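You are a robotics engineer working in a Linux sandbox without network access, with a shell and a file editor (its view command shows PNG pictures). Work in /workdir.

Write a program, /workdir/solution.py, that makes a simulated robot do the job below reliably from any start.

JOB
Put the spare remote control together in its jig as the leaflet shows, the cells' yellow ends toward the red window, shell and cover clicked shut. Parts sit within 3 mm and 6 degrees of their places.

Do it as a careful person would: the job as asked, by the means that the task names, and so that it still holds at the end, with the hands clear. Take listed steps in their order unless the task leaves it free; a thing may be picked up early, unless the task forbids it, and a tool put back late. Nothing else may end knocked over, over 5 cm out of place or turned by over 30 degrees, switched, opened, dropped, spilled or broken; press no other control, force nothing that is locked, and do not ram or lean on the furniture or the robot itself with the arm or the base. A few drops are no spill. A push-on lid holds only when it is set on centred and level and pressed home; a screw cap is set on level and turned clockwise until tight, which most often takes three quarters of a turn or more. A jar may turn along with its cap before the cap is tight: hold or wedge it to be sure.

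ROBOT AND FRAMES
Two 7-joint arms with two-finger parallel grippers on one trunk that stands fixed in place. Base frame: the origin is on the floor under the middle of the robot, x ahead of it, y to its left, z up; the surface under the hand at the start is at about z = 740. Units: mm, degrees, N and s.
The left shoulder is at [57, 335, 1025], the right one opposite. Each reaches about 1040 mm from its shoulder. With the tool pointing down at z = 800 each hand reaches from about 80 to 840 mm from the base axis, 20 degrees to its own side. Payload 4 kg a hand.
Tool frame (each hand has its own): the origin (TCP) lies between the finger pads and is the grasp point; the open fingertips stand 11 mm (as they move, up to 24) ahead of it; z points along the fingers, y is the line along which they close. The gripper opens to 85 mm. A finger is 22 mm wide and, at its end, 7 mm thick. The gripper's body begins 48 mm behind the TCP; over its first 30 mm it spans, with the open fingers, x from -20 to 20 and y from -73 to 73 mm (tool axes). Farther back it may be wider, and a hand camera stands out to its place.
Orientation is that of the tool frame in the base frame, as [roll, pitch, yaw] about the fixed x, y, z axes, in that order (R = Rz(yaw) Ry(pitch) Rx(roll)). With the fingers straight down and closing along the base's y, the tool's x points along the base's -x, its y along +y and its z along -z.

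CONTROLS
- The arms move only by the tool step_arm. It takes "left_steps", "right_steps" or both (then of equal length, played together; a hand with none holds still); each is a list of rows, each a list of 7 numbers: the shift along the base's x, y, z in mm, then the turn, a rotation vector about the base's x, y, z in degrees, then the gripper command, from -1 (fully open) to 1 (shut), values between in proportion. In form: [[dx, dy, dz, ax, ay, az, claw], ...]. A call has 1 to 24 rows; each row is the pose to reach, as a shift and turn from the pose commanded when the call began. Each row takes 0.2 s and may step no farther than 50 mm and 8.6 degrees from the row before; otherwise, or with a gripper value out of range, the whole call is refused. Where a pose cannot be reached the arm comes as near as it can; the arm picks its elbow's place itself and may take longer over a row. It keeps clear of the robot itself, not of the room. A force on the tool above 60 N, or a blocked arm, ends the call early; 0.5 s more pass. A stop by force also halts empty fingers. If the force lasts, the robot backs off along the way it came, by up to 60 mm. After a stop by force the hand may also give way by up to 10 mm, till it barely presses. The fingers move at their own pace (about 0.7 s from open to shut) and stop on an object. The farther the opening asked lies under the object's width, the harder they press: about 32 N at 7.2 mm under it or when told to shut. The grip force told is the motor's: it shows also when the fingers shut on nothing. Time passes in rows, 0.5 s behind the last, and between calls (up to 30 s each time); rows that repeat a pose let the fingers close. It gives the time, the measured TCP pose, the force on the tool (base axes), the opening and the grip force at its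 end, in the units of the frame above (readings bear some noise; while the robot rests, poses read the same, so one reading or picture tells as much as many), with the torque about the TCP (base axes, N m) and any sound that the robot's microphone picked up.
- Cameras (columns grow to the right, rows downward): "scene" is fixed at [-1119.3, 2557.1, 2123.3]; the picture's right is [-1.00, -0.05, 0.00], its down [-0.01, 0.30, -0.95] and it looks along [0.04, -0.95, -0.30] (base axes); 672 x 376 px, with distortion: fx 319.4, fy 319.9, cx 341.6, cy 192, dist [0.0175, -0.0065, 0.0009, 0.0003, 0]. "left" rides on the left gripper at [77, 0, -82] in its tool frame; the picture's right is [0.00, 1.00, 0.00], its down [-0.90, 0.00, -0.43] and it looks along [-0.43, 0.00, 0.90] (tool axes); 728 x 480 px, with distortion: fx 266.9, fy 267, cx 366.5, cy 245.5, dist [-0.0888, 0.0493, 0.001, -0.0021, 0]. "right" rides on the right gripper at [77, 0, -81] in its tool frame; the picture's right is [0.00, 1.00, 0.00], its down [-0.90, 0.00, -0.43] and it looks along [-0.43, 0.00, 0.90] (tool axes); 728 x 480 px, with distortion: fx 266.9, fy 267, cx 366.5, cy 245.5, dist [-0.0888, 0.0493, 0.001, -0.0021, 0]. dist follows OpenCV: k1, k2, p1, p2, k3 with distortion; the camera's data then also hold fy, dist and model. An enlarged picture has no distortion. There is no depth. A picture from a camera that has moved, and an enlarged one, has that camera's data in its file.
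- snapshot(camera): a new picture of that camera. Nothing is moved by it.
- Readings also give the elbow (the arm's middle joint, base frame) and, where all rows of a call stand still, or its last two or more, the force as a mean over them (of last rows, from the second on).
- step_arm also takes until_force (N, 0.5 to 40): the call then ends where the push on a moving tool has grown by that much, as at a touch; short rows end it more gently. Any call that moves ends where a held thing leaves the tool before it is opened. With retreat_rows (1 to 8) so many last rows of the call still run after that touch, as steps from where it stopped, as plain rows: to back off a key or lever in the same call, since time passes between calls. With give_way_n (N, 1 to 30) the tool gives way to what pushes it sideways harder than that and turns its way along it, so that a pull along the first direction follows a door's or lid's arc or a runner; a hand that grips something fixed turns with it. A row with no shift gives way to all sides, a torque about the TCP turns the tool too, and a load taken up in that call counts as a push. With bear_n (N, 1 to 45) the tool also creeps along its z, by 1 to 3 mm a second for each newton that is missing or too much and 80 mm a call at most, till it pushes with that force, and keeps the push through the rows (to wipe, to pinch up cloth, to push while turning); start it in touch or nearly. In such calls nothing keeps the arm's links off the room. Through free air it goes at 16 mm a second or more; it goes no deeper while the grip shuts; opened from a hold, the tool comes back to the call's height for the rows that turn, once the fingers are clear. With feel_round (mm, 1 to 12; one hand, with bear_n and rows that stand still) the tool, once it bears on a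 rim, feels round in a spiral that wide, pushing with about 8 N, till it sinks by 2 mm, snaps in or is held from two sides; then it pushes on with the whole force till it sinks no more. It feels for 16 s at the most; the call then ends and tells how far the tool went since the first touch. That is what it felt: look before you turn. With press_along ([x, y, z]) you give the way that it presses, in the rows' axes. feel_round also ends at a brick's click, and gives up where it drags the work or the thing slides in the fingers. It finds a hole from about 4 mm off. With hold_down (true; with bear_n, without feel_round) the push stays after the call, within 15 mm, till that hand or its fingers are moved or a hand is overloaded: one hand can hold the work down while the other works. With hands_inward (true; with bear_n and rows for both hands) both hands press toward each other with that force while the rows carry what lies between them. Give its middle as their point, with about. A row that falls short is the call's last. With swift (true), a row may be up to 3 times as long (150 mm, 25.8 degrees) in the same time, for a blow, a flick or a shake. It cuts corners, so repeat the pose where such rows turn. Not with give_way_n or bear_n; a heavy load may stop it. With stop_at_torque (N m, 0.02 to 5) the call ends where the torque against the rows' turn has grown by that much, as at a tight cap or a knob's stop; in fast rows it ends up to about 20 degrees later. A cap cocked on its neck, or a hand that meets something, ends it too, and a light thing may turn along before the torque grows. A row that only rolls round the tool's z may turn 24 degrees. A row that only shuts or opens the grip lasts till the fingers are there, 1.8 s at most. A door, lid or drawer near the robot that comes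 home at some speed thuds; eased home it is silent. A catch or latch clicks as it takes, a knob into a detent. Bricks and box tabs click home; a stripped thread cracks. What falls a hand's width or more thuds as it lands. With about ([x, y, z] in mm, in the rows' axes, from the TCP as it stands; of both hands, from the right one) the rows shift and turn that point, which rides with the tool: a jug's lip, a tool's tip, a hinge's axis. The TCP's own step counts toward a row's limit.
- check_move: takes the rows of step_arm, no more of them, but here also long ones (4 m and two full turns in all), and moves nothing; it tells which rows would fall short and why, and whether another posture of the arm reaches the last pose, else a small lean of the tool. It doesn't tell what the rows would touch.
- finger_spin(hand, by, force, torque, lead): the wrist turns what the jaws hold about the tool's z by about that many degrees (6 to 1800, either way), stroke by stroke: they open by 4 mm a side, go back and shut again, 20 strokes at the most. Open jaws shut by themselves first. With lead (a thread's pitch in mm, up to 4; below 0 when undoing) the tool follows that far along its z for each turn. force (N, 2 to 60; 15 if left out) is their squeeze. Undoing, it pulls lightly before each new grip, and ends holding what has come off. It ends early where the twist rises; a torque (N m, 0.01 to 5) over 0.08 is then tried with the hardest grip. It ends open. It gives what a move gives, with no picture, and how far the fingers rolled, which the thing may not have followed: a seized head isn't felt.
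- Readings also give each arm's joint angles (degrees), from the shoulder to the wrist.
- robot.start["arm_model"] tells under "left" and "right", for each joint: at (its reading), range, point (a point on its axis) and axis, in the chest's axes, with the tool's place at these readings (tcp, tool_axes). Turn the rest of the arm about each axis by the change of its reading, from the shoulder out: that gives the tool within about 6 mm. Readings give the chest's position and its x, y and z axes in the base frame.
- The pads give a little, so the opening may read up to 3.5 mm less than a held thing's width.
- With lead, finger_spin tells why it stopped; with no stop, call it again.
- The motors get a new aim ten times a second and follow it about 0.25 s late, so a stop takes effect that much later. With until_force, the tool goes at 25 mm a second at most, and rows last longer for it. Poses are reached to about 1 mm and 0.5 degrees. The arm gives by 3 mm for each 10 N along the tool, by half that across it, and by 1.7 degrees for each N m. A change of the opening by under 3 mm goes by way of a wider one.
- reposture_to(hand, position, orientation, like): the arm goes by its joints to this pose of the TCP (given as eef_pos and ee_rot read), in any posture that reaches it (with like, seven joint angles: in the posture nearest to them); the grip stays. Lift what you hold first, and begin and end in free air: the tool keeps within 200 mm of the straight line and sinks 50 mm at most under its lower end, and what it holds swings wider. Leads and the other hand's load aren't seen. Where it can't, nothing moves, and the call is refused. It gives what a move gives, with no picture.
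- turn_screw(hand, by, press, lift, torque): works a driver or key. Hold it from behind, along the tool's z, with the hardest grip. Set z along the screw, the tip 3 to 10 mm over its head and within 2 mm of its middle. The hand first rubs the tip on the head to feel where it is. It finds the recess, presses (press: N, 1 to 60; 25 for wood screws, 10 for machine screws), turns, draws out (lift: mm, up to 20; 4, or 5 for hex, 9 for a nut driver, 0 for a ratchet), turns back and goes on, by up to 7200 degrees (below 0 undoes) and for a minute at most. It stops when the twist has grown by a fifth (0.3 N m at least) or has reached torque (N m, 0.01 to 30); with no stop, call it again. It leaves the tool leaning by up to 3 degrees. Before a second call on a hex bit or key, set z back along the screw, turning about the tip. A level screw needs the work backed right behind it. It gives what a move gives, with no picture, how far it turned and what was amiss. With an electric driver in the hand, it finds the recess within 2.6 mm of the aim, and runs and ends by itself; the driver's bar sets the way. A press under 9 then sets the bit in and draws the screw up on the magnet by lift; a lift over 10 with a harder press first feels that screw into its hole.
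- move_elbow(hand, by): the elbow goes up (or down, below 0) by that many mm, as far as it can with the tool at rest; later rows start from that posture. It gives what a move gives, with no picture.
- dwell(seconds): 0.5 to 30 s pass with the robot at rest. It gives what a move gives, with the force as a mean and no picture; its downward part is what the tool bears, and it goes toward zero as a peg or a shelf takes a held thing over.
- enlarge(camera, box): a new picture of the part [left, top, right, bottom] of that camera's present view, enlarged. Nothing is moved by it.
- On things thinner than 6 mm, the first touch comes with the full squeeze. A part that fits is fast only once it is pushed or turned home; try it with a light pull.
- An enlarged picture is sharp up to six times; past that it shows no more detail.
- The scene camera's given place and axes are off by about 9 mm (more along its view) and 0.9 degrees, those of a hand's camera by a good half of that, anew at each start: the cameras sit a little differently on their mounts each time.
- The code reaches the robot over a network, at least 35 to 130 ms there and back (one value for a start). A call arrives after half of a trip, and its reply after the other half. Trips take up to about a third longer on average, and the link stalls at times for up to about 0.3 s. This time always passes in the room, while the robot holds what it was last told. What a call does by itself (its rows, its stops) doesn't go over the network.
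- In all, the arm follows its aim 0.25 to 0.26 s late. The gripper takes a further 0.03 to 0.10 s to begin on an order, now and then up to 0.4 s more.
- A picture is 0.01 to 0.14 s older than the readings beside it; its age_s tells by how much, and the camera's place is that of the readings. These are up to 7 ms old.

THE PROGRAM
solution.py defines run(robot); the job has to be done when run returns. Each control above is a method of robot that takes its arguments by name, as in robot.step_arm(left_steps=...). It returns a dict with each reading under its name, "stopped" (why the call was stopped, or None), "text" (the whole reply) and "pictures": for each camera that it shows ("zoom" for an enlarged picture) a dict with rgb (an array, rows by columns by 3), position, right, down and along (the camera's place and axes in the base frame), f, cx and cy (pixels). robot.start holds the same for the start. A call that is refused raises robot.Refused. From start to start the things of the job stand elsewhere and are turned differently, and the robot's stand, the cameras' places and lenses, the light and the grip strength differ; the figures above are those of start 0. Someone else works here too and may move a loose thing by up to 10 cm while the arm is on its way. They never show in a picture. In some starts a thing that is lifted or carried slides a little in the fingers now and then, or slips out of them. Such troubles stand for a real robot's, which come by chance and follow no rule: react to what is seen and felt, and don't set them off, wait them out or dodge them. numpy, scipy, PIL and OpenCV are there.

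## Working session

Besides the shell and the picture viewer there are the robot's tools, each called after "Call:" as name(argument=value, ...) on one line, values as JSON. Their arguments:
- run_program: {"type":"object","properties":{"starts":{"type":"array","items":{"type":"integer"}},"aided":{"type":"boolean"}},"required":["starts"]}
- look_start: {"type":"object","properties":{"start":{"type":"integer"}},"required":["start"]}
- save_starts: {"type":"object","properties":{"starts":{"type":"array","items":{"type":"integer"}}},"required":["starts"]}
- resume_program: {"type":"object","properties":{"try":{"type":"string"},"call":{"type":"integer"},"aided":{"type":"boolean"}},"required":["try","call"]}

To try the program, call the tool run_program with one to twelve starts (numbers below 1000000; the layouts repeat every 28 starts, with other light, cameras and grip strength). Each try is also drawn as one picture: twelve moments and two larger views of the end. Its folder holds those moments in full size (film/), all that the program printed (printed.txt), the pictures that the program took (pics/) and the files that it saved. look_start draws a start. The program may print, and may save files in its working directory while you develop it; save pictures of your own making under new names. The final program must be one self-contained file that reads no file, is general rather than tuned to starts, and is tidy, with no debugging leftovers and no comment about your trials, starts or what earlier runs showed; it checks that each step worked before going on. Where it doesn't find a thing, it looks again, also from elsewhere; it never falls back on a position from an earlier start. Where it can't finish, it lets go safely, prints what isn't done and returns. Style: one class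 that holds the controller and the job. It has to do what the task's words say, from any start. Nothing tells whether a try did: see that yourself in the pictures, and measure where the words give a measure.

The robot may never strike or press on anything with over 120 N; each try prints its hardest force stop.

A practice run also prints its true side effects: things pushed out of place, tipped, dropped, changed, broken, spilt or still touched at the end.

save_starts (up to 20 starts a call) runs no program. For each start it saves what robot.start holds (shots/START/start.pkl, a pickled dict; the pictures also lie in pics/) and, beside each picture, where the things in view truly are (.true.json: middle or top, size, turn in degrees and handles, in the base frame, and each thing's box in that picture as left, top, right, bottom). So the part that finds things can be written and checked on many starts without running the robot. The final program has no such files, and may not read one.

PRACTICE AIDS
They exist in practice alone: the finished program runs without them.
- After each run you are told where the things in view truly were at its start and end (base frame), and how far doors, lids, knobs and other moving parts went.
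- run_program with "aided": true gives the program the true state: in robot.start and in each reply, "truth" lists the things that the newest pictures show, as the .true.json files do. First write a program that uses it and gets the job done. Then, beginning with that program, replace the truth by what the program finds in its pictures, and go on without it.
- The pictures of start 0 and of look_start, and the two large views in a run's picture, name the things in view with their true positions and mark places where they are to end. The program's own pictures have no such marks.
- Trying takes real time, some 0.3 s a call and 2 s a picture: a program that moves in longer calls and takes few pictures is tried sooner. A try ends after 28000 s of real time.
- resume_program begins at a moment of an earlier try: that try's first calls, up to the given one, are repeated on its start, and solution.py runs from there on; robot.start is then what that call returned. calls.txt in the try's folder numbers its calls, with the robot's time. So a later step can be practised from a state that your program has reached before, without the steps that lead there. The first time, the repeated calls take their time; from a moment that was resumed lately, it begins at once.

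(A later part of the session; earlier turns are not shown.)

```bash
cd /workdir; cat src/b_data.py src/c_motion.py
```

```text
HANDS = ("left", "right")
UP = np.array([0.0, 0.0, 1.0])
DOWN = frame(pitch=180)     # the tool pointing down, with its camera on the -x side
TABLE_HEIGHT = 740.0        # roughly; it is measured by touch
MOUNT_DOUBT = np.array([5, 5, 12, 0.6, 0.6, 0.6])    # how far a camera may be off its given place
NUDGES = ([(0, 0), (1, 0), (-1, 0)], [(0, 0), (0, 1), (0, -1), (1.8, 0), (-1.8, 0)])    # tried when a part meets a rim

# Each colour's range of log(R / B) and of log(R * B / G^2).
COLOURS = {
    "wood": (0.4, 1.0, -0.3, 0.3), "grey": (-0.45, 0.15, -0.3, 0.3), "pale": (-0.45, 0.36, -0.3, 0.3),
    "blue": (-9, -0.55, -0.9, 0.5), "green": (-1.0, 0.35, -9, -0.42), "yellow": (0.55, 9, -9, -0.35),
    "red": (-0.4, 9, 0.4, 9),
}

POST_LINES = (
    loop((74.2, 29.5, 30), (74.2, 34.5, 30), (99, 34.5, 30), (99, 17, 30), (94, 17, 30), (94, 29.5, 30))
    + loop((74.2, 26.6, 12), (74.2, 34.5, 12), (99, 34.5, 12), (99, 17, 12), (91, 17, 12))[:-1]
    + [((x, y, 12), (x, y, top)) for x, y, top in
       ((74.2, 26.6, 27), (74.2, 34.5, 30), (99, 34.5, 30), (99, 17, 30), (91, 17, 27))])
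JIG = shape(
    [(-118, 118, -50, 50, 0, 12)] + both_boxes([(-90, 90, 21.2, 26.4, 12, 16)] + both_boxes(
        [(74.2, 99, 26.6, 34.5, 12, 27), (74.2, 99, 29.5, 34.5, 27, 30),
         (91, 99, 17, 26.6, 12, 27), (94, 99, 17, 29.5, 27, 30)], 0)),
    both_sides(both_sides(POST_LINES, 0) + [((-72, y, 16), (72, y, 16)) for y in (21.2, 26.4)])
    + loop((48, -35.3, 12), (48, -48.2, 12), (69, -41.7, 12)),
    [("yellow", 0.4, [(51, -39, 12), (51, -45, 12), (56, -42, 12), (62, -42, 12)])]
    + outline("grey", -118, 118, -50, 50, 11, 0.6), turns=(0,), level=True, base=0.0)

KEYPAD_MAT = mat(both_boxes([(45, 55, 65, 95, 5, 13)], 0), [(-40, 70, -17, 17, 5, 13), (-85, 85, -100, -60, 5, 13)])
BATTERY_MAT = mat([(43, 67, 65, 95, 5, 26), (45, 85, -18, 18, 5, 12.5), (-90, -40, 65, 95, 5, 9.5)]
                  + [(-81, -49, y - 1.2, y + 1.2, 5, 7.5) for y in (-7.5, -22.5, -67.5, -82.5)])

KEYS = [(x, y) for x in (-46, -28, -10, 8, 26, 46) for y in (-14, 0, 14) if (x, y) != (46, 0)]
FRONT_SHELL = shape(
    [(-90, 90, -26, 26, 0, 2.3), (-90, -87.8, -26, 26, 0, 7.3), (79.8, 82, -26, 26, 0, 7.3),
     (87.8, 90, -26, 26, 0, 7.3)] + both_boxes([(-90, 90, 23.5, 26, 0, 7.3), (82, 87.8, 15.8, 26, 0, 7.3)]),
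    cage(-90, 90, -26, 26, 0, 7.3) + flat(-87.8, 79.8, -23.5, 23.5, 2.3) + flat(82, 87.8, -15.8, 15.8, 7.3)
    + [line for x, y in KEYS for line in ring(x + 16, y, 2.3, 4.2)],
    outline("grey", -90, 90, -26, 26, 7) + outline("light", -90, 90, -26, 26, 7, 2), base=13.0)

KEYPAD = shape(
    [(-58, 57, -21.5, 21.5, 6, 7.3)] + [(x - 3, x + 3, y - 3, y + 3, 0, 6) for x, y in KEYS],
    flat(-58, 57, -21.5, 21.5, 7.3) + [line for x, y in KEYS for line in ring(x, y, 7.5, 2.3)],
    outline("grey", -58, 57, -21.5, 21.5, 7.3) + outline("light", -58, 57, -21.5, 21.5, 7.3, 2), base=13.0)

BOARD = shape(
    [(-82.5, 82.5, -22.5, 22.5, 0, 1.6), (-7.6, 7.6, -5.8, 5.8, 1.6, 13.6)],
    flat(-82.5, 82.5, -22.5, 22.5, 1.6) + cage(-7.6, 7.6, -5.8, 5.8, 1.6, 13.6) + flat(27, 45, -3.8, 3.8, 3),
    outline("green", -82.5, 82.5, -22.5, 22.5, 1.6), base=10.0)

WINDOW = shape([(-2.4, 2.4, -15, 15, 0, 21)], cage(-2.4, 2.4, -15, 15, 0, 21),
               [("red", 1, spread(0, 0, -14, 14, 2, 20))]
               + [("red", -0.5, outline("red", -2.4, 2.4, -15, 15, z)[1][2]) for z in (0, 21)], turns=(0,), base=5.0)

BACK_SHELL = shape(
    [(-32, 90, -26, 26, 17, 19.3), (-32, -30, -26, 26, 0, 17), (88, 90, -26, 26, 0, 17), (-90, -32, -26, 26, 0, 2),
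     (-90, -87.8, -23.2, 23.2, 0, 16.5), (-81, -35.5, -1.1, 1.1, 0, 8.8)]
    + both_boxes([(-90, -32, 17.5, 26, 0, 12.3), (-32, 90, 24, 26, 0, 17)]),
    flat(-30, 90, -26, 26, 19.3) + flat(-90, 90, -26, 26, 0) + flat(-5.3, 45, -15.2, 15.2, 19.4)
    + both_sides([((-88, 26, 12.3), (-32, 26, 12.3)), ((90, 26, 0), (90, 26, 19.3))])
    + [((-90, -23, 16.5), (-90, 23, 16.5))],
    outline("grey", -90, 90, -26, 26, 14)
    + [("light", 1.5, spread(-2, 42, -13, 13, 19.3)), ("light", -1.5, spread(52, 85, -20, 20, 19.3))])

COILS = np.array([(x, side * 8.8 + radius * np.cos(a), 7 + radius * np.sin(a)) for side in (-1, 1)
                  for x, radius in ((1.6, 3.2), (2.8, 2.7), (4, 2.2)) for a in (0, 0.8, 1.6, 2.4, 3.2)])
SPRING = shape(
    [(-0.4, 0.4, -15.5, 15.5, 0, 13.5)] + both_boxes([(0.4, 2.4, 5.3, 12.3, 3.5, 10.5), (2.4, 4.7, 8, 9.6, 6.2, 7.8)]),
    cage(-0.4, 0.4, -15.5, 15.5, 0, 13.5),
    [("brass", 1, spread(0, 0, -15, 15, 0.6, 13.2, 3)), ("brass", -1, along(cage(-2, 2, -17, 17, -1.5, 15), 2)[0]),
     ("brass", -0.8, np.vstack([spread(0, 0, y, y + 12, 3, 11, 4) for y in (-33, 21)])),
     ("steel", 0.5, COILS), ("steel", -0.4, COILS * (-1, 1, 1))],
    tint="brass", bulk=spread(-0.4, 4.7, -15.5, 15.5, 0, 13.5, 4))

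CELL = shape(
    [(-24.5, 24.2, -7, 7, -7, 7)],
    both_sides([((-24, 7, 0), (24, 7, 0))])
    + [((x, 7 * np.cos(a), 7 * np.sin(a)), (x, 7 * np.cos(a + 0.4), 7 * np.sin(a + 0.4)))
       for x in (-24.5, 9.8, 24.2) for a in np.arange(0.17, 2.6, 0.4)],
    [("yellow", 0.5, spread(11, 23, -5.5, 5.5, 0, step=4)), ("green", 0.5, spread(-23, 8, -5.5, 5.5, 0, step=4)),
     ("yellow", -0.5, outline("yellow", 8, 25.5, -7, 7, 0)[1][2]),
     ("green", -0.5, outline("green", -24.5, 12, -7, 7, 0)[1][2])], turns=(0,), round=True, base=9.0)

COVER = shape(
    [(-30, 30, -26, 26, 5, 7)] + both_boxes([(-30, 30, 24, 26, 0, 7)]),
    flat(-30, 30, -26, 26, 7) + both_sides([((-30, 26, 0), (30, 26, 0))])
    + [((x, y, 0), (x, y, 7)) for x in (-30, 30) for y in (-26, 26)],
    outline("grey", -30, 30, -26, 26, 6, 0.5) + outline("light", -30, 30, -26, 26, 6, -0.5)
    + [("busy", 0.3, spread(-5, 5, -9, 9, 7, step=4)),
       ("plain", 0.5, np.vstack([along(flat(-x, x, -y, y, 7), 6)[0] for x, y in ((13, 17), (19, 17), (25, 21))]))],
    turns=(0, 90))

LEAFLET_FOOT = np.vstack([spread(-205, 205, y, y, 1.3 * y, step=25) for y in (4, 12)])
LEAFLET_ENDS = np.vstack([spread(x, x, 0, 14, 0) for x in (-228, -216, 216, 228)])
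LEAFLET = shape(
    [(-210, 210, y, 193, 0, 1.45 * y + 30) for y in range(0, 180, 12)], flat(-210, 210, 0, 193, 0),
    [("pale", 1, LEAFLET_FOOT), ("pale", -0.7, spread(-205, 205, -12, -5, 0, step=30)), ("pale", -0.3, LEAFLET_ENDS),
     ("light", 1, LEAFLET_FOOT), ("light", -1, LEAFLET_ENDS)],
    turns=(0,), level=True, base=0.0)

# In the order in which they are sought: what is found is blanked out for those that follow.
MODELS = {
    "jig": JIG, "leaflet": LEAFLET, "front shell": FRONT_SHELL, "back shell": BACK_SHELL, "keypad": KEYPAD,
    "board": BOARD, "cover": COVER, "first cell": CELL, "second cell": CELL, "window": WINDOW, "spring": SPRING,
    "keypad mat": KEYPAD_MAT, "battery mat": BATTERY_MAT,
}
GREY, MATS = ("front shell", "back shell", "keypad", "cover"), ("keypad mat", "battery mat")
FALLEN = {"window": [fallen(WINDOW, 90)],
          "spring": [fallen(SPRING, 90), fallen(SPRING, -90, ("steel", 0.4, COILS), ("brass", -0.4, COILS))]}


def attitude(name, pose):
    """The model, upright or fallen, that suits a part's pose, and the nearest level pose of that model."""
    model = min([MODELS[name]] + FALLEN.get(name, []), key=lambda model: tilt_of(pose @ inv(model.stance)))
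    pose = pose @ inv(model.stance)
    return model, frame(apply(pose, model.middle), heading(pose[:3, 0])) @ frame(-model.middle)


def grips_of(entries, rise, cost=0.0):
    """Each entry is the direction of the pads, the place of the fingertips on a part, and its width there.

    Each grip comes a second time, higher up, for when something low is in the way.
    """
    return [SimpleNamespace(turn=turn, at=np.add(at, (0, 0, up)), width=width, cost=cost + 2.5 * (up > 0))
            for turn, at, width in entries for up in (0, rise)]


def part(host, seat, grips, spare, depth, sure, rise=3.2, **more):
    """How a part is fitted: the thing it goes into, its place in that thing's frame, and how it is held.

    A spare grip serves only to bring the part nearer. Depth is how far above its place the part can
    first touch anything, and drop how far above it the fingers have to let go. A shove is the direction
    along x and the height in which the part is slid against a wall on its way down. A find that
    scores as much as sure is taken without looking further.
    """
    more = dict(turns=(0,), slides=(0,), squeeze=10.0, drop=0.0, shove=(0, 0), presses=(), clicks=False,
                force=15.0) | more
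    return SimpleNamespace(host=host, seat=frame(seat), grips=grips_of(grips, rise), spare=grips_of(spare, rise, 3),
                           depth=depth, sure=sure, **more)


def cell(side, drop):
    return part("back shell", (-57.3, side * 8.8, 9), [(0, (0, 0, -2.5), 14)], [(90, (0.4, 0, -4), 49.8)], 17.5, 0.6,
                rise=1.5, slides=(0, -8, 8, -15, 15, -22, 22), drop=drop, shove=(1, 15), presses=[(0, 0, 7)],
                clicks=True)


# In the order of the leaflet.
PARTS = {
    "front shell": part("jig", (0, 0, 16.4), [(0, (0, 0, 0.8), 52)], [], 14, 0.8, slides=(0, -20, 20, -45, 45)),
    "keypad": part("front shell", (16, 0, -3.7), [(0, (0, 0, 2.5), 43)], [], 11, 0.82,
                   slides=(0, -15, 15, -30, 30, -45, 45), drop=8.8, squeeze=5.0, presses=[(0, 0, 7.3)]),
    "board": part("front shell", (-4, 0, 3.8), [(0, (0, 0, 4), 11.6), (90, (0, 0, 4), 15.2)], [], 4, 0.62,
                  presses=[(0, 0, 13.6)]),
    "window": part("front shell", (85, 0, 2.3), [(90, (0, 0, 11), 4.8)], [(0, (0, 0, 10), 30)], 5, 0.68,
                   turns=(0, 180), presses=[(0, 0, 21)]),
    "back shell": part("front shell", (0, 0, 7.3), [(0, (8, 0, 5), 52)], [(90, (-88.9, 0, 9.8), 2.2)], 16, 0.6,
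                       slides=(0, -20, 20, 40), presses=[(0, 0, 19.3), (60, 0, 19.3)], clicks=True, force=35.0),
    "spring": part("back shell", (-87.3, 0, 2), [(90, (2.1, 0, 6.5), 5.4)], [(0, (2.1, 0, 5), 31)], 15, 0.52,
                   rise=1.5, drop=8.3, shove=(-1, 8.3)),
    "first cell": cell(1, 6.3),
    "second cell": cell(-1, 9.7),
    "cover": part("back shell", (-60, 0, 12.3), [(0, (0, 0, 1.5), 52)], [(90, (0, 0, 1.5), 60)], 7, 0.8,
                  turns=(0, 180), slides=(0, -12, 12), presses=[(0, 0, 7)], clicks=True, force=35.0),
}


class Setback(Exception):
    """A step did not go as planned and has to be tried again."""


class Slip(Setback):
    """A part has left the fingers."""


class RemoteAssembly:
    """Controls the two arms and does the job."""

    def __init__(self, robot):
        self.robot = robot
        self.now = robot.start
        self.claw = dict.fromkeys(HANDS, -1.0)
        self.aim = {hand: self.tool(hand) for hand in HANDS}    # the poses last commanded
        self.table = TABLE_HEIGHT
        self.lens, self.balance, self.mount, self.arm = {}, {}, {}, {}
        for hand in HANDS:
            picture = robot.start["pictures"][hand]
            camera = frame(picture["position"])
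            axes = np.column_stack([picture["right"], picture["down"], picture["along"]])
            camera[:3, :3] = Rotation.from_matrix(axes).as_matrix()
            self.mount[hand] = inv(self.tool(hand)) @ camera
            self.lens[hand], self.balance[hand] = picture, self.white_balance(picture["rgb"])
            model = robot.start["arm_model"][hand]
            joints = np.array(model["point"])
            self.arm[hand] = SimpleNamespace(
                shoulder=np.r_[joints[0, :2], joints[1, 2]] + robot.start["chest position"],
                upper=norm(joints[3] - joints[1]), fore=norm(joints[5] - joints[3]),
                wrist=norm(model["tcp"] - joints[5]), sense=-np.sign(model["axis"][0][2]))
        self.active = "right"    # the hand at work; the other one is parked
        self.bench = np.inf, -np.inf    # the span of y that the bench is known to cover; a wall may follow
        self.things = {}     # where each thing was last measured
        self.held = None
        self.places = {name: part.seat for name, part in PARTS.items()}    # in the frames of their hosts
        self.fitted = []
        self.clicks = 0      # snaps heard, less those heard to come undone

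    # ------------------------------------------------------------------ moving

    def tool(self, hand):
        roll, pitch, yaw = self.now[hand + "_ee_rot"]
        return frame(self.now[hand + "_eef_pos"], yaw, pitch, roll)

    def gap(self, hand):
        return self.now[hand + "_finger_gap"]

    @staticmethod
    def tip(gap):
        """How far the fingertips stand ahead of the TCP at this opening."""
        return np.sqrt(57.15 ** 2 - (gap / 2 - 5.4) ** 2) - 32.6

    def posture(self, hand, pose):
        """Joint angles that reach the pose with the elbow up, and the length the arm has to spare."""
        arm, along = self.arm[hand], pose[:3, 2]
        wrist = pose[:3, 3] - arm.wrist * along - arm.shoulder
        spare = arm.upper + arm.fore - norm(wrist)
        span = np.clip(norm(wrist), abs(arm.upper - arm.fore) + 0.1, arm.upper + arm.fore - 0.1)
        bend = np.arccos((span ** 2 - arm.upper ** 2 - arm.fore ** 2) / (2 * arm.upper * arm.fore))
        lift = np.arccos(wrist[2] / norm(wrist)) - np.arcsin(arm.fore * np.sin(bend) / span)
        out = np.r_[wrist[:2], 0] / norm(wrist[:2])
        forearm = np.sin(lift + bend) * out + np.cos(lift + bend) * UP
        hinge = np.cross(forearm, along)
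        return np.array([
            -arm.sense * heading(out), np.degrees(lift), 0, np.degrees(bend),
            arm.sense * angle_about(forearm, np.cross(UP, out), hinge),
            np.degrees(np.arccos(np.clip(forearm @ along, -1, 1))),
            arm.sense * angle_about(along, -hinge, pose[:3, 1])]), spare

    def reaches(self, hand, *poses):
        for pose in poses:
            angles, spare = self.posture(hand, pose)
            if (spare < 9 or angles[3] > 135 or abs(angles[4]) > 70 or not 14 < angles[5] < 108
                    or abs(angles[6]) > 158):
                return False
        return True

    def strain(self, hand, pose):
        """A cost for poses near full stretch, where the arm is less exact."""
        return (max(0, 45 - self.posture(hand, pose)[1]) / 16) ** 2

    def line(self, hand, start, goal, stride):
        """Poses along a straight line, rolling the way round that the wrist allows."""
        lean = np.cross(start[:3, 2], goal[:3, 2])
        lean *= np.degrees(np.arctan2(norm(lean), start[:3, 2] @ goal[:3, 2])) / (norm(lean) + 1e-12)
        leaned = twist(np.r_[0, 0, 0, lean])[:3, :3] @ start[:3, 0]
        roll = angle_about(goal[:3, 2], leaned, goal[:3, 0])
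        wrist_turn = self.posture(hand, goal)[0][6] - self.posture(hand, start)[0][6]
        roll += 360 * round((self.arm[hand].sense * wrist_turn - roll) / 360)
        shift = goal[:3, 3] - start[:3, 3]
        count = int(max(norm(shift) / stride, np.hypot(roll, norm(lean)) / 8.2)) + 1
        poses = []
        for part in np.arange(1, count + 1) / count:
            pose = twist(np.r_[0, 0, 0, lean * part]) @ start @ frame(yaw=roll * part)
            pose[:3, 3] = start[:3, 3] + shift * part
            poses.append(pose)
        return poses

    def step(self, hand, poses, **options):
        """Plays these poses as rows. Tells whether they were ended by the touch asked for."""
        aim = self.aim[hand]
        rows = [[*(pose - aim)[:3, 3].tolist(), *untwist(pose @ inv(aim))[3:].tolist(), self.claw[hand]]
                for pose in poses]
        return self.heed(hand, poses[-1], self.robot.step_arm(**{hand + "_steps": rows}, **options))

    def heed(self, hand, aim, reply):
        """Takes in the reply to a move. Any stop but a touch that was asked for is a setback."""
        self.now, stopped, held = reply, reply["stopped"], self.held
        self.aim[hand] = self.tool(hand) if stopped else aim
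        sounds = " ".join(re.findall(r"heard:(.*)", reply["text"]))
        self.clicks += sounds.count("snap") - sounds.count("pop")
        if held and self.gap(held.hand) < held.gap - min(3, 0.6 * held.gap):
            pose, self.held = self.tool(held.hand) @ held.pose, None
            self.things[held.name] = raised(pose, -self.height_over_support(held.name, pose))
            raise Slip("it slipped from the fingers")
        if stopped and "as much as was asked" not in stopped:
            raise Setback(stopped)
        return bool(stopped)

    def glide(self, hand, *goals, stride=45.0, **options):
        """Moves through these poses in straight lines. The arm's aim is in whole millimetres."""
        poses = [self.aim[hand]]
        for goal in goals:
            if norm(untwist(inv(poses[-1]) @ goal)) > 2.5 or len(goals) == 1:
                poses += self.line(hand, poses[-1], frame(np.round(goal[:3, 3]) - goal[:3, 3]) @ goal, stride)
        return any(self.step(hand, poses[first:first + 24], **options) for first in range(1, len(poses), 24))

    def repose(self, hand, pose):
        """Goes to the pose by the joints, ending with the elbow up; in parts if it can't be done at once."""
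        pose = frame(np.round(pose[:3, 3]) - pose[:3, 3]) @ pose
        orientation = Rotation.from_matrix(pose[:3, :3]).as_euler("xyz", degrees=True)
        try:
            self.heed(hand, pose, self.robot.reposture_to(
                hand=hand, position=pose[:3, 3].tolist(), orientation=orientation.tolist(),
                like=self.posture(hand, pose)[0].tolist()))
        except self.robot.Refused:
            way = self.line(hand, self.aim[hand], pose, 45)
            self.note('refused', len(way))  #dev
            if len(way) <= 8:
                self.step(hand, way)
            else:
                self.repose(hand, way[len(way) // 2])
                self.repose(hand, pose)

    def set_gap(self, hand, gap, wait=3):
        self.claw[hand] = float(np.clip(1 - gap / 42.5, -1, 1))
        if wait:
            self.step(hand, [self.aim[hand]] * wait)

    def within_reach(self, hand, pose):
        """The pose, drawn in toward the shoulder as far as the arm needs."""
        inward = np.r_[(self.arm[hand].shoulder - pose[:3, 3])[:2], 0]
        while self.posture(hand, pose)[1] < 6:
            pose = frame(2 * inward / norm(inward)) @ pose
        return pose

    def routes(self, hand, start, goal):
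        """Ways to a pose, the plainest first. The wrist rolls on the spot between a way's two legs."""
        def rolled(pose, like):
            turn = self.posture(hand, like)[0][6] - self.posture(hand, pose)[0][6]
            return pose @ frame(yaw=self.arm[hand].sense * turn)

        for height in (0, 78, 95, 140):
            first, last = [self.within_reach(hand, raised(pose, max(0, self.table + height - pose[2, 3])))
                           for pose in (start, goal)]
            if abs(self.posture(hand, start)[0][6] - self.posture(hand, goal)[0][6]) < 35:
                yield [first, last, goal], []
            middle = (first[:3, 3] + last[:3, 3]) / 2
            hub = frame((min(middle[0] - 60, 560), max(middle[1], self.bench[0] + 170), middle[2])) @ DOWN
            for spot in (first, last) + (hub,) * (height > 0):
                yield [first, rolled(spot, first)], [rolled(spot, last), last, goal]

    def room_along(self, hand, poses, body, obstacles):
        """The least clearance on the way through these poses."""
        way = [pose for a, b in zip(poses, poses[1:]) for pose in self.line(hand, a, b, 20)]
        if min(self.posture(hand, pose)[1] for pose in way) < 1:
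            return -np.inf
        return min(self.clearance(apply(pose, body), obstacles) for pose in way)

    def travel(self, hand, goal):
        """Goes to a pose through free air. Long rolls go by the joints, as rows would swing the elbow out."""
        self.use(hand)
        start, obstacles = self.tool(hand), self.obstacles(hand)
        body = self.hand_points(max(self.gap(hand), 42.5 * (1 - self.claw[hand])))
        if self.held:
            body = np.vstack([body, apply(self.held.pose, MODELS[self.held.name].hull)])
        wanted = min(15, *[self.clearance(apply(pose, body), obstacles) - 2 for pose in (start, goal)])
        best, most = None, -np.inf
        for there, on in self.routes(hand, start, goal):
            room = self.room_along(hand, [start] + there + on, body, obstacles)
            if room > most:
                best, most = (there, on), room
            if room >= wanted:
                break
        if most < min(wanted, 2):
            raise Setback("there is no free way for the hand")
        stride = 25 if self.held else 45
        self.glide(hand, *best[0], stride=stride)
        if best[1]:
            self.repose(hand, best[1][0])
            self.glide(hand, *best[1][1:], stride=stride)
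        if abs(self.now[hand + "_joint angles"][2]) > 16:
            self.repose(hand, goal)

    def rest_pose(self, hand):
        x, y, _ = self.arm[hand].shoulder
        return frame((x + 300, max(1.35 * y, self.bench[0] + 130), self.table + 200), -90) @ DOWN

    def use(self, hand):
        """Makes room for this hand by parking the other."""
        if self.active != hand:
            self.park(self.active)
        self.active = hand

    def park(self, hand):
        """Takes the hand back to its side."""
        rest, turn = self.rest_pose(hand), self.now[hand + "_joint angles"][6]
        self.travel(hand, rest @ frame(yaw=self.arm[hand].sense * (turn - self.posture(hand, rest)[0][6])))
```

```bash
cd /workdir; cat src/e_look.py src/f_plan.py; sed -n '/def fit_part/,/def withdraw/p' tmp/src_025/h_job.py
```

```text
    # ------------------------------------------------------------------ looking about

    def note_bench(self, picture):
        """Notes how far to the right and to the left this picture shows the bench."""
        x, middle, _ = picture.tool[:3, 3]
        for y in np.arange(middle - 500, middle + 500, 5):
            pixels = self.project(picture, spread(x - 100, x + 150, y, y, self.table))
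            column, row = np.clip(pixels, 0, np.array(picture.image.shape[1::-1]) - 1).astype(int).T
            if np.mean(self.colour(picture, "wood")[row, column] * self.colour(picture, "open")[row, column]) > 0.3:
                self.bench = min(self.bench[0], y), max(self.bench[1], y)

    def sweep(self, hand, x, ys, yaw):
        """Pictures of the bench from above."""
        pictures = []
        for y in ys:
            place = (x, max(y, self.bench[0] + 150), self.table + 250)
            self.travel(hand, self.within_reach(hand, frame(place, yaw) @ DOWN))
            pictures.append(self.shoot(hand, box=(0.13, 0.03, 0.87, 0.77)))
            self.note_bench(pictures[-1])
        return pictures

    def obstacles(self, hand, *but):
        """Poses and boxes of what this hand has to keep clear of."""
        x, y, z = self.rest_pose(HANDS[hand == "left"])[:3, 3]
        room = np.array([(-2e3, 2e3, -2e3, 2e3, 0, self.table), (-2e3, 2e3, -2e3, self.bench[0], 0, 3e3),
                         (x - 300, x + 95, y - 95, y + 95, z - 25, 3e3)])
        return [(np.eye(4), room)] + [(pose, MODELS[name].boxes) for name, pose in self.things.items()
                                      if name not in but]

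    @staticmethod
    def clearance(points, obstacles):
        """The least distance of these points from the obstacles, below zero if they enter one."""
        least = np.inf
        for pose, boxes in obstacles:
            local = apply(inv(pose), points)
            if (np.maximum(boxes[:, 0::2].min(0) - local.max(0), local.min(0) - boxes[:, 1::2].max(0)) < least).all():
                beyond = np.maximum(boxes[:, 0::2] - local[:, None], local[:, None] - boxes[:, 1::2]).max(2)
                least = min(least, beyond.min())
        return least

    def height_over_support(self, name, pose):
        """How far a part would sink from this pose before it met anything."""
        points, least = apply(pose, MODELS[name].bulk), np.inf
        for place, boxes in self.obstacles(self.active, name):
            local = apply(inv(place), points)[:, None]
            over = (local > boxes[:, 0::2]).all(2) & (local[..., :2] < boxes[:, 1:4:2]).all(2)
            least = (local[..., 2] - boxes[:, 5])[over].min(initial=least)
        return least

    def hand_points(self, gap):
        """Points on the fingers, the gripper, its camera and the wrist."""
        boxes = [*self.finger_boxes(gap)[[2, 5]], (-45, 45, -45, 45, -300, -75), (45, 95, -25, 25, -120, -70)]
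        return np.vstack([spread(*box, step=22) for box in boxes]
                         + [spread(*box, step=6) for box in self.finger_boxes(gap)[[0, 1, 3, 4]]])

    def tip_points(self, opening, width):
        """Points that fill the space through which the fingertips close."""
        tip = self.tip(width)
        return np.vstack([spread(*box, step=2.2) for box in
                          both_boxes([(-11, 11, width / 2, opening / 2 + 7, tip - 2, tip)])])

    def views(self, hand, point, distance, sway=0.0):
        """Tool poses from which the camera can look at a point, leaning outward no more than is needed."""
        out, obstacles = heading(point - self.arm[hand].shoulder), self.obstacles(hand)
        body, poses = self.hand_points(85), []
        for lean in (0, 10, 20, 30, 40):
            for turn in range(0, 360, 20):
                pose = frame(yaw=out, pitch=-lean, roll=sway) @ frame(yaw=turn) @ DOWN
                pose[:3, 3] = point - apply(pose @ self.mount[hand], (0, 0, distance))
                if self.reaches(hand, pose) and self.clearance(apply(pose, body), obstacles) > 12:
                    poses.append(pose)
            if len(poses) >= 12:
                break
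        return poses

    def spread_views(self, hand, point, distance, count, given=(), sway=0.0):
        """So many views that differ most in direction from each other and from the given ones."""
        poses, chosen = self.views(hand, point, distance, sway), list(given)
        for _ in range(min(count, len(poses))):
            def merit(pose):
                rays = [(other @ self.mount[hand])[:3, 2] for other in (pose, *chosen)]
                apart = min([norm(rays[0] - ray) for ray in rays[1:]], default=0)
                return min(apart, 0.6) - 0.5 * max(0, rays[0][2] + 0.85) - abs(
                    self.posture(hand, pose)[0][6] - self.now[hand + "_joint angles"][6]) / 2000
            chosen.append(max(poses, key=merit))
        side = 1 if self.now[hand + "_joint angles"][6] < 0 else -1
        return sorted(chosen[len(given):], key=lambda pose: side * self.posture(hand, pose)[0][6])

    def surround(self, model, pose, margin):
        return apply(pose, model.corners + margin * np.sign(model.corners - model.middle))

    def solve_mount(self, hand, pictures, rough):
        """Works out where a hand's camera really sits from its pictures of the jig, and where the jig is."""
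        sights = []
        for picture in pictures:
            blank = np.zeros(picture.image.shape[:2])
            pose = rough
            for rise in (10, 8, 4):
                pose = self.polish(JIG, pose, [picture], [blank], rise)[1]
            pose = self.fit(JIG, pose, [picture], (5, 5, 5, 1, 1, 3), reaches=(14, 10, 7, 5)).pose
            found = self.fit(JIG, pose, [picture], (3, 3, 3, 1, 1, 1))
            if found.quality > 0.6:
                sights.append((picture, self.project(picture, apply(found.pose, JIG.corners))))
        if len(sights) < 4:
            raise Setback("the jig is not clearly seen")

        def misses(change):
            corners, shift = apply(rough @ twist(change[:6]), JIG.corners), twist(change[6:])
            return np.concatenate([(self.project(picture, corners, self.camera(picture) @ shift) - pixels).ravel()
                                   for picture, pixels in sights] + [change[6:] / MOUNT_DOUBT, change[2:5] * 30])

        change = least_squares(misses, np.zeros(12), loss="cauchy", f_scale=3).x
        self.mount[hand] = self.mount[hand] @ twist(change[6:])
        found = self.fit(JIG, rough @ twist(change[:6]), pictures, (2, 2, 0.01, 0.01, 0.01, 1), MOUNT_DOUBT,
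                         reaches=(5, 4, 3, 2, 2, 2))
        self.mount[hand] = self.mount[hand] @ found.mount
        return found

    def refit(self, name, pictures, pose, doubt, model=None):
        covers = [(place, MODELS[other].boxes) for other, place in self.things.items() if other != name]
        return self.fit(model or MODELS[name], pose, pictures, np.full(6, doubt), covers=covers)

    def grounded(self, name, pictures, pose):
        """A part that seems nearly level and nearly on its support is taken to be quite so."""
        model, level = attitude(name, pose)
        lean = tilt_of(pose @ inv(model.stance))
        if name in FALLEN and lean < 15:    # these are too small to show their lean well
            hover = self.height_over_support(name, level @ model.stance)
            if abs(hover) < 3.5:
                doubt = (2, 2, 0.03, 0.03, 0.03, 2)
                return self.refit(name, pictures, raised(level, -hover), doubt, model).pose @ model.stance
        hover = self.height_over_support(name, pose)
        return raised(pose, -hover if abs(hover) < 1.6 and lean < 2.5 else 0)

    def close_ups(self, name, pose, hand=None, count=3, distance=160, margin=16):
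        """Pictures of a place from several sides."""
        model = MODELS[name]
        middle = apply(pose, model.middle)
        hand = hand or min(HANDS, key=lambda hand: norm(middle - self.arm[hand].shoulder) - 60 * (hand == self.active))
        self.use(hand)
        self.set_gap(hand, 85, wait=0)
        pictures = []
        for view in self.spread_views(hand, middle, distance, count):
            self.travel(hand, view)
            pictures.append(self.shoot(hand, self.surround(model, pose, margin)))
        return pictures

    def calibrate(self, hand):
        """Looks at the jig from all round."""
        jig, pictures, views = self.things["jig"], [], []
        self.use(hand)
        for x, distance, count in ((0, 180, 3), (-80, 200, 1), (80, 200, 1), (0, 290, 1)):
            for view in self.spread_views(hand, apply(jig, (x, 0, 15)), distance, count, views):
                self.travel(hand, view)
                views.append(view)
                pictures.append(self.shoot(hand, self.surround(JIG, jig, 18)))
        return pictures

    # ------------------------------------------------------------------ planning

    def seat(self, name):
        """Where a part belongs, going by where its host was last measured."""
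        host = PARTS[name].host
        place = self.things[host]
        height = self.table if host == "jig" else self.seat(host)[2, 3]
        return frame((*place[:2, 3], height), heading(place[:3, 0])) @ self.places[name]

    def holds(self, grips, slides, best_lean=0):
        """The ways to hold a part, each with a cost: its grip and the tool's pose in the part's frame."""
        holds, leans = [], [lean for lean in range(-65, 66, 5) if abs(abs(lean) - best_lean) <= 40 - best_lean / 2]
        for grip, turn, lean, slide in product(grips, (0, 180), leans, slides):
            pose = frame(yaw=grip.turn + turn) @ DOWN @ frame(pitch=lean)
            tip = self.tip(grip.width)
            pose[:3, 3] = (grip.at + apply(frame(yaw=grip.turn), (slide, 0, 0))
                           - apply(pose, (-7 * np.tanh(5 * pose[2, 0]), 0, tip - 3)))
            pose[2, 3] += grip.at[2] - apply(pose, [(-11, 0, tip), (11, 0, tip)])[:, 2].min()
            cost = ((abs(lean) - best_lean) / 12) ** 2 + abs(slide) / 10 + grip.cost
            holds.append(SimpleNamespace(cost=cost, width=grip.width, pose=pose))
        return holds

    def opening_for(self, name, hand, hold, pose):
        """The widest useful opening with which the hand can come down round a part, if there is one."""
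        tool, obstacles = pose @ hold.pose, self.obstacles(hand, name)
        if self.reaches(hand, tool, tool @ frame((0, 0, -35)), raised(tool, 35)):
            least = min(1.5, self.clearance(apply(tool, self.tip_points(hold.width, hold.width)), obstacles) - 0.3)
            for opening in hold.width + np.array([16, 10, 6] if least > -0.1 else []):
                if self.clearance(apply(tool, self.tip_points(opening, hold.width)), obstacles) > max(0.1, least):
                    body = self.hand_points(opening)
                    way = np.vstack([apply(tool @ frame((0, 0, -back)), body) for back in (0, 15, 30)])
                    if (self.clearance(way, obstacles) > max(0.1, least)
                            and self.clearance(way, [(pose, MODELS[name].boxes)]) > 0.5):
                        return opening
        return None

    def plan_move(self, name, start, goals, holds, final=False):
        """The best hand and hold that take a part from one pose to one of the others, if any do."""
        options = []
        for hand, hold in product(HANDS, holds):
            if self.reaches(hand, start @ hold.pose):
                cost = hold.cost + self.strain(hand, start @ hold.pose) / 3
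                options += [(cost + self.strain(hand, goal @ hold.pose) + rank / 100, hand, hold, goal)
                            for rank, goal in enumerate(goals) if self.reaches(hand, goal @ hold.pose)]
        openings = {}
        for cost, hand, hold, goal in sorted(options, key=lambda option: option[0]):
            if (hand, id(hold)) not in openings:
                openings[hand, id(hold)] = self.opening_for(name, hand, hold, start)
            if openings[hand, id(hold)] and self.reaches(hand, raised(goal @ hold.pose, 35)):
                if final or self.opening_for(name, hand, hold, goal):
                    return SimpleNamespace(cost=cost, hand=hand, hold=hold, opening=openings[hand, id(hold)],
                                           goal=goal, final=final)
        return None

    def free_spots(self, name):
        """Bare places on the bench for a part, beginning with those that both hands reach with ease."""
        model, obstacles, spots = MODELS[name], self.obstacles("left", name)[1:], []
        radius = norm((model.high - model.low)[:2]) / 2 + 30
        disc = spread(-radius, radius, -radius, radius, 3, step=10)
        disc = disc[norm(disc, axis=1) < radius + 1]
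        for spot in sorted(spread(380, 800, -400, 400, self.table, step=20),
                           key=lambda spot: norm(spot[:2] - (490, self.things["jig"][1, 3] / 2))):
            if all(norm(spot - other) > 110 for other in spots) and self.clearance(spot + disc, obstacles) > 5:
                spots.append(spot)
                yield spot - model.low[2] * UP
        raise Setback(f"there is no free place for the {name} that a hand can take it to")

    def plan_stage(self, name, goals, holds, spare, stance=np.eye(4), final=True, aside=False):
        """A move to one of the goals if a good hold allows that, or else to a spot in between.

        Gives None if the fingers can't get round the part at all.
        """
        start = self.things[name]
        if not any(self.opening_for(name, hand, hold, start) for hold, hand in product(holds + spare, HANDS)):
            return None
        direct = None if aside else self.plan_move(name, start, goals, holds, final)
        if direct and direct.cost < 4.5:
            return direct
        for spot in self.free_spots(name):
            stops = sorted((frame(spot, yaw) @ stance for yaw in range(0, 360, 30)),
                           key=lambda stop: -np.trace(inv(stop) @ start))
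            onward = [self.plan_move(name, stop, goals, holds, final) for stop in stops]
            least = min([move.cost for move in onward if move], default=np.inf)
            if direct and direct.cost < least + 2.5:
                return direct
            stops = [stop for stop, move in zip(stops, onward) if move and move.cost < least + 0.3]
            move = self.plan_move(name, start, stops, holds + spare) or direct
            if move:
                return move

    def plan_raising(self, name, model):
        """To stand a fallen part up, the fingers take it leaning one way and set it down leaning the other."""
        grips = grips_of([(0, 0.7 * UP, 2 * model.high[1]), (90, 0.7 * UP, 2 * model.high[0])], 2.2)
        holds = self.holds(grips[:1], (model.high[0] - 1.5) * np.array([-1, -0.7, 0.7, 1]), 45)
        spare = self.holds(grips, (0, -8, 8))
        for hold in holds + spare:
            hold.pose = inv(model.stance) @ hold.pose
        spot = next(self.free_spots(name))
        return self.plan_stage(name, [frame(spot + UP, yaw) for yaw in range(0, 360, 30)], holds, spare,
                               model.stance, final=False)

    def plan(self, name, aside):
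        """The next move of a part; if it is to go aside, not the one into its place."""
        part, start = PARTS[name], self.things[name]
        model = attitude(name, start)[0]
        if model is not MODELS[name]:
            return self.plan_raising(name, model)
        seats = sorted((self.seat(name) @ frame(yaw=turn) for turn in part.turns),
                       key=lambda seat: -np.trace(inv(seat) @ start))
        return self.plan_stage(name, seats, self.holds(part.grips, part.slides), self.holds(part.spare, part.slides),
                               aside=aside)

    def plan_drag(self, name):
        """A level shift that takes a part to its place, if that is close by, or else to where it has more room."""
        pose, model = self.things[name], MODELS[name]
        if self.near_seat(name, pose, 9, 20):
            return (self.seat(name) - pose)[:3, 3] * (1, 1, 0)
        heights = self.height_map({other: place for other, place in self.things.items() if other != name})
        body, middle = apply(pose, model.bulk), apply(pose, model.middle)
        around = middle + spread(-30, 30, -30, 30, 0, step=2)

        def crowding(shift):
            rubs = np.mean([heights(body + share * shift) > body[:, 2] + 1.5 for share in (0.25, 0.5, 0.75, 1)])
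            return 20 * rubs + np.mean(heights(around + shift) > middle[2])

        return min((apply(frame(yaw=yaw), (length, 0, 0)) for yaw in range(0, 360, 15) for length in (10, 20, 30)),
                   key=crowding)

    def fit_part(self, name):
        """Brings a part to its place, beginning anew after each setback."""
        upset = False
        for attempt in range(14):
            try:
                if upset:
                    self.recover()
                upset = False
                if self.advance(name, dropped=attempt > 0):
                    return self.fitted.append(name)
            except (Setback, self.robot.Refused) as trouble:
                print(f"Setback with the {name}: {trouble}")
                self.note('SETBACK', name, trouble)  #dev
                self.dev_trouble(name, trouble)  #dev
                upset = True
        raise Setback(f"the {name} could not be fitted")

    def withdraw(self):
```

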